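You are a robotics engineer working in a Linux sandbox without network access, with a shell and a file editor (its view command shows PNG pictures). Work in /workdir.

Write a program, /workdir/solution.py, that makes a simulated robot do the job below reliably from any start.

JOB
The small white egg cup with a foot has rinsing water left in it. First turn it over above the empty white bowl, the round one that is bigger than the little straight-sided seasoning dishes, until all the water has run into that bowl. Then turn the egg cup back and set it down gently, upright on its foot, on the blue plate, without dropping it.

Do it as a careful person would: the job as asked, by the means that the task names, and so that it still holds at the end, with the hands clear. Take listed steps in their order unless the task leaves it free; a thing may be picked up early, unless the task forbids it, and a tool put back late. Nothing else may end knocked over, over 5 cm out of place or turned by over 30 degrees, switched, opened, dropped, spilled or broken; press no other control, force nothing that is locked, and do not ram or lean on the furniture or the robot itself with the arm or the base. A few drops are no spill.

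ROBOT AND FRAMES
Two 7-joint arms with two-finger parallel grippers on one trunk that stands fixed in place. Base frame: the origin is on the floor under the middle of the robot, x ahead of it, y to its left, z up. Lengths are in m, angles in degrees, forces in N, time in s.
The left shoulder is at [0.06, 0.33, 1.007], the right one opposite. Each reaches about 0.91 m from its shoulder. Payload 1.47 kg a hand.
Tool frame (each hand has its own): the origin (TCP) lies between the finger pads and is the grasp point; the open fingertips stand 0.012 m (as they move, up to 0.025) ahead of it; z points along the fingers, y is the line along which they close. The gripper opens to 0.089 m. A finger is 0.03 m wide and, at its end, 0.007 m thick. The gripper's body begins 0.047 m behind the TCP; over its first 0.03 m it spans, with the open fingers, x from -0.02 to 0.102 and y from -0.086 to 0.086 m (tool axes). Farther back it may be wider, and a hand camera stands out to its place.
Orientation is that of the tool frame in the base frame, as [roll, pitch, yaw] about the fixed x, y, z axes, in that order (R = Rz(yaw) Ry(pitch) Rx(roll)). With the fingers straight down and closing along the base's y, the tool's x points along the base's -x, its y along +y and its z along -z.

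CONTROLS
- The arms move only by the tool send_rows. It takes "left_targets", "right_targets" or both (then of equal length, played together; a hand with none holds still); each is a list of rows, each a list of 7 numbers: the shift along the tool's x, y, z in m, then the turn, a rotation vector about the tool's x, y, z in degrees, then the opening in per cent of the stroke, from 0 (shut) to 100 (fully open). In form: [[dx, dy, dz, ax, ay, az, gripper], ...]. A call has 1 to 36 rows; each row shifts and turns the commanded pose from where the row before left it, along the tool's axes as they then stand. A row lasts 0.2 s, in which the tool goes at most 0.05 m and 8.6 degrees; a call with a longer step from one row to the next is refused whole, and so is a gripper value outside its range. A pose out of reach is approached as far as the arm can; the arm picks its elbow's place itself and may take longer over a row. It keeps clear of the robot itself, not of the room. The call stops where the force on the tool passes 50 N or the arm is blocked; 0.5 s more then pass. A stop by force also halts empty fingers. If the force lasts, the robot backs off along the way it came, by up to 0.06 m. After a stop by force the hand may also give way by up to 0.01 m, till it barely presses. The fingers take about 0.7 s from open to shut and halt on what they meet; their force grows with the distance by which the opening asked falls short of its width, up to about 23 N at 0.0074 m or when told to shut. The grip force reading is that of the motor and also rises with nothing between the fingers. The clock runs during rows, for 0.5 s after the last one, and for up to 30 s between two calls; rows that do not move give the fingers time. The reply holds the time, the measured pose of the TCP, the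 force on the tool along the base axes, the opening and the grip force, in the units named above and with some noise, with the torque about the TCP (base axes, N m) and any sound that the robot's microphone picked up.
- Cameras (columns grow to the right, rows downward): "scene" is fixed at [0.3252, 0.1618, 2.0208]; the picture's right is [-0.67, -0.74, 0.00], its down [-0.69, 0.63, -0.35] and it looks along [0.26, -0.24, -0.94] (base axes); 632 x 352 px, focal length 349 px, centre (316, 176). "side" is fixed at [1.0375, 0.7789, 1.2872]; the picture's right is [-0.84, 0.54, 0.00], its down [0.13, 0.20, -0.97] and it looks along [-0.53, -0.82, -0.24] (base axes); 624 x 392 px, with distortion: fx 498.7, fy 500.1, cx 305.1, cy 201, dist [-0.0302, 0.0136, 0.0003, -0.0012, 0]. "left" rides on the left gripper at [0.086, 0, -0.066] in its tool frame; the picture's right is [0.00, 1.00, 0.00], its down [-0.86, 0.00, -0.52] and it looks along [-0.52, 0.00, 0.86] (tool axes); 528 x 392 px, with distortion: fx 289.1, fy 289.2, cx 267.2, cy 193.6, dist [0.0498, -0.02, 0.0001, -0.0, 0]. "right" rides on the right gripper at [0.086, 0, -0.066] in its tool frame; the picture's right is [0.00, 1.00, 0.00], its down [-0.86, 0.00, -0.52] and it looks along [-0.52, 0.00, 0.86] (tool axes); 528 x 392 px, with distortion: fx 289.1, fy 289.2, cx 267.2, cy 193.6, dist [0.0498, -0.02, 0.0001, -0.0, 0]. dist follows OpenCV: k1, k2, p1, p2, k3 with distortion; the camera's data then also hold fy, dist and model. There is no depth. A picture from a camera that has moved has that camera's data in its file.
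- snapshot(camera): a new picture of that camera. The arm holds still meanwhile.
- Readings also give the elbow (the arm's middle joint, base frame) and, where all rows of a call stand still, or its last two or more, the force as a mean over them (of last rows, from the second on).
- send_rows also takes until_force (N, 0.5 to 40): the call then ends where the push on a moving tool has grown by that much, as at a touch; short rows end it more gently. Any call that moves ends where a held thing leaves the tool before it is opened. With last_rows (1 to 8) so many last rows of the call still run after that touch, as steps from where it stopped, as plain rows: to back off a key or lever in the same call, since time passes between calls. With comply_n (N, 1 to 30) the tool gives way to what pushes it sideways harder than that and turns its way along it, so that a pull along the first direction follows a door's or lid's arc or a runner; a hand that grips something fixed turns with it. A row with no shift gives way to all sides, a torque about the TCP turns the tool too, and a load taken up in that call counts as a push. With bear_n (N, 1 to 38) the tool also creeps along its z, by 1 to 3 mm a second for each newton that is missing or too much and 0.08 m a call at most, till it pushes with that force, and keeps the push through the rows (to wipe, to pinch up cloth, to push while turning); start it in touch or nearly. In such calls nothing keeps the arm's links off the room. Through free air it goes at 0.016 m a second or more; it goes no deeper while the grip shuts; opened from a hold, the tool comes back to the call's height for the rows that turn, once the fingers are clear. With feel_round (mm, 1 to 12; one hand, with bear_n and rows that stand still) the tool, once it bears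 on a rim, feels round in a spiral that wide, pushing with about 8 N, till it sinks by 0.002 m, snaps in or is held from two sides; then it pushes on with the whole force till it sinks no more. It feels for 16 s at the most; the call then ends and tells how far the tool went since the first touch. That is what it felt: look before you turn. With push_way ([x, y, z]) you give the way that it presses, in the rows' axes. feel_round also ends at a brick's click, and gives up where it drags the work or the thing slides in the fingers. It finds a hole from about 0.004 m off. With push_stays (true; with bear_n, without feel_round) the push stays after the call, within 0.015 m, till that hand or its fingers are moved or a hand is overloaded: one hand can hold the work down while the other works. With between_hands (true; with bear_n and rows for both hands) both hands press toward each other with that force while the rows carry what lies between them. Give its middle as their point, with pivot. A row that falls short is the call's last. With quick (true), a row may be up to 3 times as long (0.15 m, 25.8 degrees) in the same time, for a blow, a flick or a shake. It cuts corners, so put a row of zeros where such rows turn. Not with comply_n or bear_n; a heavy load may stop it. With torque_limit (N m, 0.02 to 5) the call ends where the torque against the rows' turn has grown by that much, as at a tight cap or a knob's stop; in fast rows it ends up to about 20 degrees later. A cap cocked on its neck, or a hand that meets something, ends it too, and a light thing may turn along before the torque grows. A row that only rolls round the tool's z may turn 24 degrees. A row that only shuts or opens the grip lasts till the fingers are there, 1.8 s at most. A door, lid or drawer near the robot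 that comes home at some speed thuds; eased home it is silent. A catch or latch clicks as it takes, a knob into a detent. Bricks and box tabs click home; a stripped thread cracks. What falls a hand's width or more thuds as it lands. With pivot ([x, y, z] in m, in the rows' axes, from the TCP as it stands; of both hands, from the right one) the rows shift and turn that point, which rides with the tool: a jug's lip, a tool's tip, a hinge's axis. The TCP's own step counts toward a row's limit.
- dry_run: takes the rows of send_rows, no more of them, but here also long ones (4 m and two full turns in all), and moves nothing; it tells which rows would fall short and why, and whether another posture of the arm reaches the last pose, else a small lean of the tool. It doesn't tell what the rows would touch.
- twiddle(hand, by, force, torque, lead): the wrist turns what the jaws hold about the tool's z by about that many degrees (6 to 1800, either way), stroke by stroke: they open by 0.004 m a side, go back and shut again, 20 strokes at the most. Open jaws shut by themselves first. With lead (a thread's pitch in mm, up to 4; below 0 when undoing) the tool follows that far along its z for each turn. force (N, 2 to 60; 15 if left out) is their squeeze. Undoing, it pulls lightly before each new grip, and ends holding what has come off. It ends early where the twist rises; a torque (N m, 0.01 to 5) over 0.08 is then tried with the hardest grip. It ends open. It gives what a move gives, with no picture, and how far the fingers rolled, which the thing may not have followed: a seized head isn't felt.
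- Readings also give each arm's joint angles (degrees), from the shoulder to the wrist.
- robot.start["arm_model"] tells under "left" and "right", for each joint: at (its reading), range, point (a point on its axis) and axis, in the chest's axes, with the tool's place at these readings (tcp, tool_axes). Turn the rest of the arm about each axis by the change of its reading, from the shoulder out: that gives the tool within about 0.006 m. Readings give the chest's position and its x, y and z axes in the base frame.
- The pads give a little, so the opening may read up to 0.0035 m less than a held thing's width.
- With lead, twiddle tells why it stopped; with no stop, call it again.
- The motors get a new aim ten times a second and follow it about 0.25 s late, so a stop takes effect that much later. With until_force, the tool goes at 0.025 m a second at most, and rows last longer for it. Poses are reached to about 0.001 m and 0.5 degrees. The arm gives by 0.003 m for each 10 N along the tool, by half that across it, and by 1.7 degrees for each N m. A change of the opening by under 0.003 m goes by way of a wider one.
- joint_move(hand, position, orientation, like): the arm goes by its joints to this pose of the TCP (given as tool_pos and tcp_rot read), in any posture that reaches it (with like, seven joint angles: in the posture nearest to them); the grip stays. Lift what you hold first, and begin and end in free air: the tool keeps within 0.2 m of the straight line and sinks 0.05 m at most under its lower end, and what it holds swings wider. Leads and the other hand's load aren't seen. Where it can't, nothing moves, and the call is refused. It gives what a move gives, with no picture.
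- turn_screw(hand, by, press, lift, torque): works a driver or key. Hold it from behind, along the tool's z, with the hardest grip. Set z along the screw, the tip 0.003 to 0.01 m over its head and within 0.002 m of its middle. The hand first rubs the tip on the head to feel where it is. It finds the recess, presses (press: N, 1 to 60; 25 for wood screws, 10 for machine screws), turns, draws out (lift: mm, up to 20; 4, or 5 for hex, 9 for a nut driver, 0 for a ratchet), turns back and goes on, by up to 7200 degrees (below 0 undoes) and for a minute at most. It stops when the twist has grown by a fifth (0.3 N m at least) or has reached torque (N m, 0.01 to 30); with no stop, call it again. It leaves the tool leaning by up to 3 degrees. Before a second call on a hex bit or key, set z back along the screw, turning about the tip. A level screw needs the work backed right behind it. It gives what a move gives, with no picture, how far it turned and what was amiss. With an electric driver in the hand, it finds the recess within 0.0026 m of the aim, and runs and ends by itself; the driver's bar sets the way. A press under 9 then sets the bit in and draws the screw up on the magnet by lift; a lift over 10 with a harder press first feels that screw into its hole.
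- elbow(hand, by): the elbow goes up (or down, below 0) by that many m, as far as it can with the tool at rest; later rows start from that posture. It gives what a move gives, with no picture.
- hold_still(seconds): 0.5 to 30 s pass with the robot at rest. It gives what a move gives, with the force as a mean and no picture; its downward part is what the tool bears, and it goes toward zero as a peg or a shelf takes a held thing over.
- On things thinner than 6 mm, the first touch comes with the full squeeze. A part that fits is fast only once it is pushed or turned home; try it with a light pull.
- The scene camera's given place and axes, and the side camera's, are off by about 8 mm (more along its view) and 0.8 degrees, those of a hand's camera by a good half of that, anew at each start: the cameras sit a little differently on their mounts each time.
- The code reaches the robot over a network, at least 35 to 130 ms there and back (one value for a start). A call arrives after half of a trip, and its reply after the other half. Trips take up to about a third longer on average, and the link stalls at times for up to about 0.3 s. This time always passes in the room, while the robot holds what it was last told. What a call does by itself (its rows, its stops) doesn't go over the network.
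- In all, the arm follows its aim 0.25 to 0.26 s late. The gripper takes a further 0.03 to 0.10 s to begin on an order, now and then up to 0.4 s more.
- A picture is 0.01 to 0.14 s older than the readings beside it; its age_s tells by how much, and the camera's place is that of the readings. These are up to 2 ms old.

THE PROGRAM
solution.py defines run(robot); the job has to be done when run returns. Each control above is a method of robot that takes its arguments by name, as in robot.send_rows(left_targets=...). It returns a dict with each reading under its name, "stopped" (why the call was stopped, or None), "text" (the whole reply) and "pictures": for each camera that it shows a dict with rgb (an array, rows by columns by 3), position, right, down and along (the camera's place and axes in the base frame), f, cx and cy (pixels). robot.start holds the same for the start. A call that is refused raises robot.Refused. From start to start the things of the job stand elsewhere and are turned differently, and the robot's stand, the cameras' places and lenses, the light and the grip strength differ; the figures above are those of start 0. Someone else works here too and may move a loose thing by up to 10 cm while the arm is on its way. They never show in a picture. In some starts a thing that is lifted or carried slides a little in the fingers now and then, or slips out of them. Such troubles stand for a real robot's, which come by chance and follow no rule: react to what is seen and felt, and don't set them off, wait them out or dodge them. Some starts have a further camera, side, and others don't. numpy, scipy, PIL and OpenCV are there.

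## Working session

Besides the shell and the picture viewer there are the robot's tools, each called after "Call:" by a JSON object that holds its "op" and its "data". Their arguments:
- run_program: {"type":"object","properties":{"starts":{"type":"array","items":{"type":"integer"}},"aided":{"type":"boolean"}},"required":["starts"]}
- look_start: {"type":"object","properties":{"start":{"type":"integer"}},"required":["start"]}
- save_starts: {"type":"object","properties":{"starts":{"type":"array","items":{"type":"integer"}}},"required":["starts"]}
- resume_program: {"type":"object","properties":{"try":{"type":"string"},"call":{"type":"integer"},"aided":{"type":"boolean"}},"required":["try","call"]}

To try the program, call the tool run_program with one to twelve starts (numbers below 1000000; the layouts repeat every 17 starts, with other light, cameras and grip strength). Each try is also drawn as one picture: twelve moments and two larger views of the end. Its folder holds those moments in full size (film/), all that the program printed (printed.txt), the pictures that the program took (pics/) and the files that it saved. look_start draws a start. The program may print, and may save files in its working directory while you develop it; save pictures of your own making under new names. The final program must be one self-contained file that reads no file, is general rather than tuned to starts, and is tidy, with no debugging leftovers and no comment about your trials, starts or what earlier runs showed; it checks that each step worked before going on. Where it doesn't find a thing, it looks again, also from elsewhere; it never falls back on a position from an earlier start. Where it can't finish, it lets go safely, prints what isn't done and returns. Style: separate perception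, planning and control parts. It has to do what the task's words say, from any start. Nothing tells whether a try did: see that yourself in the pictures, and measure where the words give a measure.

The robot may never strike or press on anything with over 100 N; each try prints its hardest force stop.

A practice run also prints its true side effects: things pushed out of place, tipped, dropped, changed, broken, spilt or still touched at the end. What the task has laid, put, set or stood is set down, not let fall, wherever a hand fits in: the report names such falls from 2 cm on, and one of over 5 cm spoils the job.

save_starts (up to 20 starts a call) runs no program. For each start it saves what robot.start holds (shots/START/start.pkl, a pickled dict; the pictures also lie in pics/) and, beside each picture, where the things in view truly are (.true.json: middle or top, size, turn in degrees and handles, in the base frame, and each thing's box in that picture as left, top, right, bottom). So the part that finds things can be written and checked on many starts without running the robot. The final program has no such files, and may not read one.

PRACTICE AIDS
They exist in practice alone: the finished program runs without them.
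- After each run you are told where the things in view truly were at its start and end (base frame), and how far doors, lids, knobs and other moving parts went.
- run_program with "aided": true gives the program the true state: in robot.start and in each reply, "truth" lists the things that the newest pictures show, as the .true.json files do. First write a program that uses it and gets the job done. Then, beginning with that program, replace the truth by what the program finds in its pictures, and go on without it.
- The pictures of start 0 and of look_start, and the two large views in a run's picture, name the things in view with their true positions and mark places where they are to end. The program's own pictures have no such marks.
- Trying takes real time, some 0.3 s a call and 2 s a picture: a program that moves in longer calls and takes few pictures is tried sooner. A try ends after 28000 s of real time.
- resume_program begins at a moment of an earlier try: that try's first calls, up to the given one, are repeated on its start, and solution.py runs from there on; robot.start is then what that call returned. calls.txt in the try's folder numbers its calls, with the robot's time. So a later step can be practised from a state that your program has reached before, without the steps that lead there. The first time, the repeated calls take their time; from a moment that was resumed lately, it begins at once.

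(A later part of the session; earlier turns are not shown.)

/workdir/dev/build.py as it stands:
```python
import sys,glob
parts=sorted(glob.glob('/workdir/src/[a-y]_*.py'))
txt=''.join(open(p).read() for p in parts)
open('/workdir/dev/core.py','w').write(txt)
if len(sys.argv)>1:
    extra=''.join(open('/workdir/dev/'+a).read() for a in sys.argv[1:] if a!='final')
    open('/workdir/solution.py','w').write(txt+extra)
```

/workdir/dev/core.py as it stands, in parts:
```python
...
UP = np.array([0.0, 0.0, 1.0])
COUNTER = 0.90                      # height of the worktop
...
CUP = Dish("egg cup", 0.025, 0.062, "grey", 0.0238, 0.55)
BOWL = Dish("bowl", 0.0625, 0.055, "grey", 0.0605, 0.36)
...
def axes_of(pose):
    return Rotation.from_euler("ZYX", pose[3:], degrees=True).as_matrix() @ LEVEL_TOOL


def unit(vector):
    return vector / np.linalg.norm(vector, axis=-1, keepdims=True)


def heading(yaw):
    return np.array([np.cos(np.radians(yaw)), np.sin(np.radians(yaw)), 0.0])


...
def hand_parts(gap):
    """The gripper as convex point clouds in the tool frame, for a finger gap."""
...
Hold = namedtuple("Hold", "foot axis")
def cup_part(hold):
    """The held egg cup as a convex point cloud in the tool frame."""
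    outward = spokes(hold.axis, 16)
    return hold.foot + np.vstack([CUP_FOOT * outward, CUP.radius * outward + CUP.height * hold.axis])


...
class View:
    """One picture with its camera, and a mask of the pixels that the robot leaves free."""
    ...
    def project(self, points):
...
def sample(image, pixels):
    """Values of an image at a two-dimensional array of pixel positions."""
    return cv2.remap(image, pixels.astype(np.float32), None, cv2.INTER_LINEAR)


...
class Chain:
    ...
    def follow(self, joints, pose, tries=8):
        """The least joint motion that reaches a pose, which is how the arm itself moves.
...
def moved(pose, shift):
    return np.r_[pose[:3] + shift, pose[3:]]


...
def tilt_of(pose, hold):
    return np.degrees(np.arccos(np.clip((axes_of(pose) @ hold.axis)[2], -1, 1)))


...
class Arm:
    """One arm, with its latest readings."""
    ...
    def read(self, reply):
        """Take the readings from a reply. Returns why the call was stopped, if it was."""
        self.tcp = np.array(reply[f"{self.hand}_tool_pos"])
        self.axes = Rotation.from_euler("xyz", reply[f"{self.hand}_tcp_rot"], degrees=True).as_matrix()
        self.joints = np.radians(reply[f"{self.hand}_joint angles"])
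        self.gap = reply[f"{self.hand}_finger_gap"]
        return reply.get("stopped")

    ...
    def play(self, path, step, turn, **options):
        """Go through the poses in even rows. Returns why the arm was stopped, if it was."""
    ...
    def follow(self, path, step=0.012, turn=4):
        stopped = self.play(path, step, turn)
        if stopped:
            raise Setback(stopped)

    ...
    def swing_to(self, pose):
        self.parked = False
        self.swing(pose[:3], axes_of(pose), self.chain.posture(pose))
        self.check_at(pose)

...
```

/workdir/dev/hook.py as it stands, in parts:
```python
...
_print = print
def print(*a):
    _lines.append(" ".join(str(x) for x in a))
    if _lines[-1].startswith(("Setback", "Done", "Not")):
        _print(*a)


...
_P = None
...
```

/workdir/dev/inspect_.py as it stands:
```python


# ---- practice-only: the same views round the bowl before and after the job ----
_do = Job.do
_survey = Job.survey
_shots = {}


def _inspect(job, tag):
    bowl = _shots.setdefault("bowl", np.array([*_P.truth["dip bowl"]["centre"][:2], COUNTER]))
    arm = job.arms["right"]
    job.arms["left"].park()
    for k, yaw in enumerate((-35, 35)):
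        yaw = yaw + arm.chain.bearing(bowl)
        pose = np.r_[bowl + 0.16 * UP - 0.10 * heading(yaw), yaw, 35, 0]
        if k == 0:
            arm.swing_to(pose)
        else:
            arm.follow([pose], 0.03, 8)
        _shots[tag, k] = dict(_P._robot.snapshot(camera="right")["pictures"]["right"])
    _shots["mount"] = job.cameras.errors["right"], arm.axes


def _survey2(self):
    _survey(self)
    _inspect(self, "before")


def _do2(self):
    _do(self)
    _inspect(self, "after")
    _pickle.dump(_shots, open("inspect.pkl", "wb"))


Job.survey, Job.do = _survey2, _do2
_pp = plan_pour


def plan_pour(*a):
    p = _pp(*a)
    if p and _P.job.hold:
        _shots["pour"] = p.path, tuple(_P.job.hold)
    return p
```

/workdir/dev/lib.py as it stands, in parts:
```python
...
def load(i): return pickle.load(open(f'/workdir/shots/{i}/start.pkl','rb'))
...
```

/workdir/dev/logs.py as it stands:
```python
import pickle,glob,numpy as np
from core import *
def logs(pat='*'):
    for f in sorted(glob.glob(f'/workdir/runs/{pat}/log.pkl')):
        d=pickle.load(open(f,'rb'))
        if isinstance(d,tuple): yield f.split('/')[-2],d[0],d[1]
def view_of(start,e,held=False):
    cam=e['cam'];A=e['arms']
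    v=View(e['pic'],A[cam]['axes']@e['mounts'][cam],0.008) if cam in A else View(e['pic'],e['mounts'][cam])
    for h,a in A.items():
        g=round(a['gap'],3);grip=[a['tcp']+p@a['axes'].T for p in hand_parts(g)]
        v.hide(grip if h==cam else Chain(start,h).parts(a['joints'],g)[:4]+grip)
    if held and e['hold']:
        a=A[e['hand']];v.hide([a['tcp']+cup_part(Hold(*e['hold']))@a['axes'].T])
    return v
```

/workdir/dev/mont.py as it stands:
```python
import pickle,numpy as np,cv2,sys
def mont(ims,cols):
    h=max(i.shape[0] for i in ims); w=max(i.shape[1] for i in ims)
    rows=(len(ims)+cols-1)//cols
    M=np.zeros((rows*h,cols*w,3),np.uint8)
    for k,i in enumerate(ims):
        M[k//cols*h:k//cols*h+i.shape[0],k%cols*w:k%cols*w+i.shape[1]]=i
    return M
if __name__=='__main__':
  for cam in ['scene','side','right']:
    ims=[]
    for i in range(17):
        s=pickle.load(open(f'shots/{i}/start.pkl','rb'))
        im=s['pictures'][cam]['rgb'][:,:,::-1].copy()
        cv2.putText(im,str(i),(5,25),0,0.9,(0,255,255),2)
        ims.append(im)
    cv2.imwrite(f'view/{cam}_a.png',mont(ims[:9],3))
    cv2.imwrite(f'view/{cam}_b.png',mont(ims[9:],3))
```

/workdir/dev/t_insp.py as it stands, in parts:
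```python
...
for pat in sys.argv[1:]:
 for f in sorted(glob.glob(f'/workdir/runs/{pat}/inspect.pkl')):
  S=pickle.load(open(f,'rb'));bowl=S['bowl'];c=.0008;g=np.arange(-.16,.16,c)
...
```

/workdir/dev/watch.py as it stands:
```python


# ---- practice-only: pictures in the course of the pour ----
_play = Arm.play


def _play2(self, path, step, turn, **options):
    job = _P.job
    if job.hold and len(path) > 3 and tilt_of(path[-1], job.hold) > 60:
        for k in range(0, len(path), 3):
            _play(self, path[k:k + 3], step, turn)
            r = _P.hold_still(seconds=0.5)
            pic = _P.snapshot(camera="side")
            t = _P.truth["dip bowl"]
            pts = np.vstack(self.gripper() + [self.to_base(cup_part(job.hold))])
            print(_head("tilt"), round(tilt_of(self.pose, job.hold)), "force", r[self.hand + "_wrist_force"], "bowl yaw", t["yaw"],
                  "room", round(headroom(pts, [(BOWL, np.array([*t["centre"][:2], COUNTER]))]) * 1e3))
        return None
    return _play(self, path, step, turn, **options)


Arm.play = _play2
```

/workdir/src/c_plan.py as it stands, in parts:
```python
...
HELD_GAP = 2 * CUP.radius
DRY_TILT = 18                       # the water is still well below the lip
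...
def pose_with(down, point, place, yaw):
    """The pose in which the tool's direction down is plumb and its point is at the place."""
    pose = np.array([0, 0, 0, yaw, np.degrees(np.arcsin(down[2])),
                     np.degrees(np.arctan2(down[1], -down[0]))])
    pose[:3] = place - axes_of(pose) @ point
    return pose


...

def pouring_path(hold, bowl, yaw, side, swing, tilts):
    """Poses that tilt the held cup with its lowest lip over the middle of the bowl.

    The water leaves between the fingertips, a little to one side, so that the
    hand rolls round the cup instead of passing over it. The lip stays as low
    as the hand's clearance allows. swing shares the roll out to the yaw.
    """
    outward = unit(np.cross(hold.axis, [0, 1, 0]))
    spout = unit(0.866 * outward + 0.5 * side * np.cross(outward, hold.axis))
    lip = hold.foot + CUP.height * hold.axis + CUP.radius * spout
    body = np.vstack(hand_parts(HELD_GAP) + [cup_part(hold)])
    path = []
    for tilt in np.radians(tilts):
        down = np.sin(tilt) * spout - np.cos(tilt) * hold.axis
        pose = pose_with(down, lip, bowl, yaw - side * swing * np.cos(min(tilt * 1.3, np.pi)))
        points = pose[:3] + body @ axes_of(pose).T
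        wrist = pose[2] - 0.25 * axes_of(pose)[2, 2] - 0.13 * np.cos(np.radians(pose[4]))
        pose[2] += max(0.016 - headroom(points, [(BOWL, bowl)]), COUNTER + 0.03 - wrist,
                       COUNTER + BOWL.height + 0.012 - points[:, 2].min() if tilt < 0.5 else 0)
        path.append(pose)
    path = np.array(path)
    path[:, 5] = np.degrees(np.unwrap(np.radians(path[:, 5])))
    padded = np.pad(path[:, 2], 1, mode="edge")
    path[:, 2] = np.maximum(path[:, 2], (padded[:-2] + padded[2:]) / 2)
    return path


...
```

View /workdir/view/z.png

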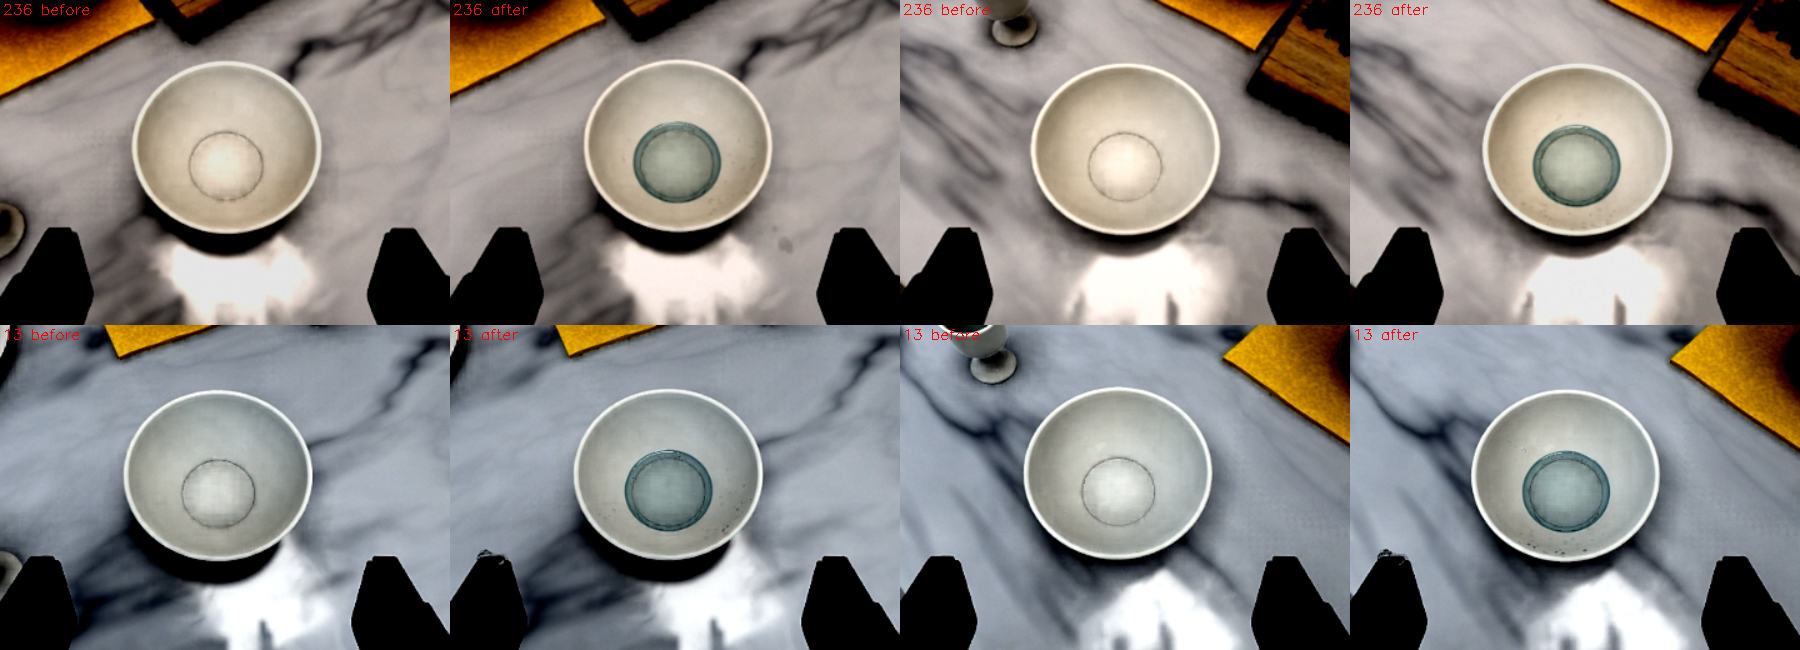

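```bash
cd /workdir && cat > dev/watch2.py <<'E'


# ---- practice-only: the other hand watches the pour ----
_play = Arm.play
_film = []


def _play2(self, path, step, turn, **options):
    job = _P.job
    if job.hold and len(path) > 3 and tilt_of(path[0], job.hold) < 30 and tilt_of(path[-1], job.hold) > 60:
        other = job.arms["left"]
        bowl = job.layout.places[BOWL]
        pose = np.r_[bowl + 0.09 * UP - 0.15 * heading(-65), -65, 8, 0]
        other.swing_to(moved(pose, 0.1 * UP))
        other.follow([pose])
        k0 = 0
        for k in (4, 6, 8, 10, 12, 14, len(path)):
            _play(self, path[k0:k], step, turn)
            k0 = k
            for _ in range(2):
                _film.append((tilt_of(self.pose, job.hold), _P._robot.snapshot(camera="left")["pictures"]["left"]["rgb"]))
        _pickle.dump(_film, open("film.pkl", "wb"))
        raise SystemExit
    return _play(self, path, step, turn, **options)


Arm.play = _play2
_run3 = run


def run(robot):
    with suppress(SystemExit):
        _run3(robot)
E
cat > dev/t_film.py <<'E'
import pickle,sys,cv2,numpy as np
from mont import mont
F=pickle.load(open(f'/workdir/runs/{sys.argv[1]}/film.pkl','rb'));ims=[]
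x0,x1,y0,y1=map(int,sys.argv[2:6]) if len(sys.argv)>2 else (150,380,60,280)
for t,im in F:
    im=cv2.resize(im[y0:y1,x0:x1,::-1],None,fx=360/(x1-x0),fy=360/(x1-x0),interpolation=cv2.INTER_CUBIC);cv2.putText(im,f'{t:.0f}',(2,14),0,.5,(0,0,255),1);ims.append(im)
cv2.imwrite('../view/z.png',mont(ims,5))
E
python3 dev/build.py hook.py watch2.py
```

```text
(no output)
```

Call:
{"op": "run_program", "data": {"starts": [6], "aided": true}}

```text
start 6: the program ran to its end; ended at 187 s after 328 calls; force stops 0; side effects: none; picture: runs/018_start6/film.png
truly, at the start (base frame, m): egg cup middle [0.584, -0.214, 0.931], turned -103.0 degrees; dip bowl middle [0.729, -0.157, 0.927], turned 155.0 degrees; dinner plate middle [0.682, 0.304, 0.912], turned 82.0 degrees
truly, at the end (base frame, m): egg cup middle [0.623, 0.0, 0.931], turned -56.0 degrees; dip bowl middle [0.729, -0.157, 0.927], turned 155.0 degrees; dinner plate middle [0.682, 0.304, 0.912], turned 82.0 degrees
truly, parts that move: top drawer slides from 0 (shut) to 475 (open) mm: 0 at the start, 0 to 0 on the way, 0 at the end; second drawer slides from 0 (shut) to 475 (open) mm: 0 at the start, 0 to 0 on the way, 0 at the end; kitchen scale tare button slides from 0 (shut) to 2 (open) mm: -0 at the start, -0 to -0 on the way, -0 at the end
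Setback: it found no way there; nothing moved.
Setback: it found no way there; nothing moved.
Setback: it found no way there; nothing moved.
Setback: it found no way there; nothing moved.
Setback: it found no way there; nothing moved.
Setback: it found no way there; nothing moved.
Setback: it found no way there; nothing moved.
Setback: it found no way there; nothing moved.
Setback: it found no way there; nothing moved.
Setback: it found no way there; nothing moved.
Setback: it found no way there; nothing moved.
Setback: it found no way there; nothing moved.
Setback: it found no way there; nothing moved.
Setback: it found no way there; nothing moved.
Setback: it found no way there; nothing moved.
Setback: it found no way there; nothing moved.
Setback: it found no way there; nothing moved.
Setback: it found no way there; nothing moved.
Setback: it found no way there; nothing moved.
Not done, as there were too many setbacks: the water isn't in the bowl; the egg cup isn't standing on the plate.
```

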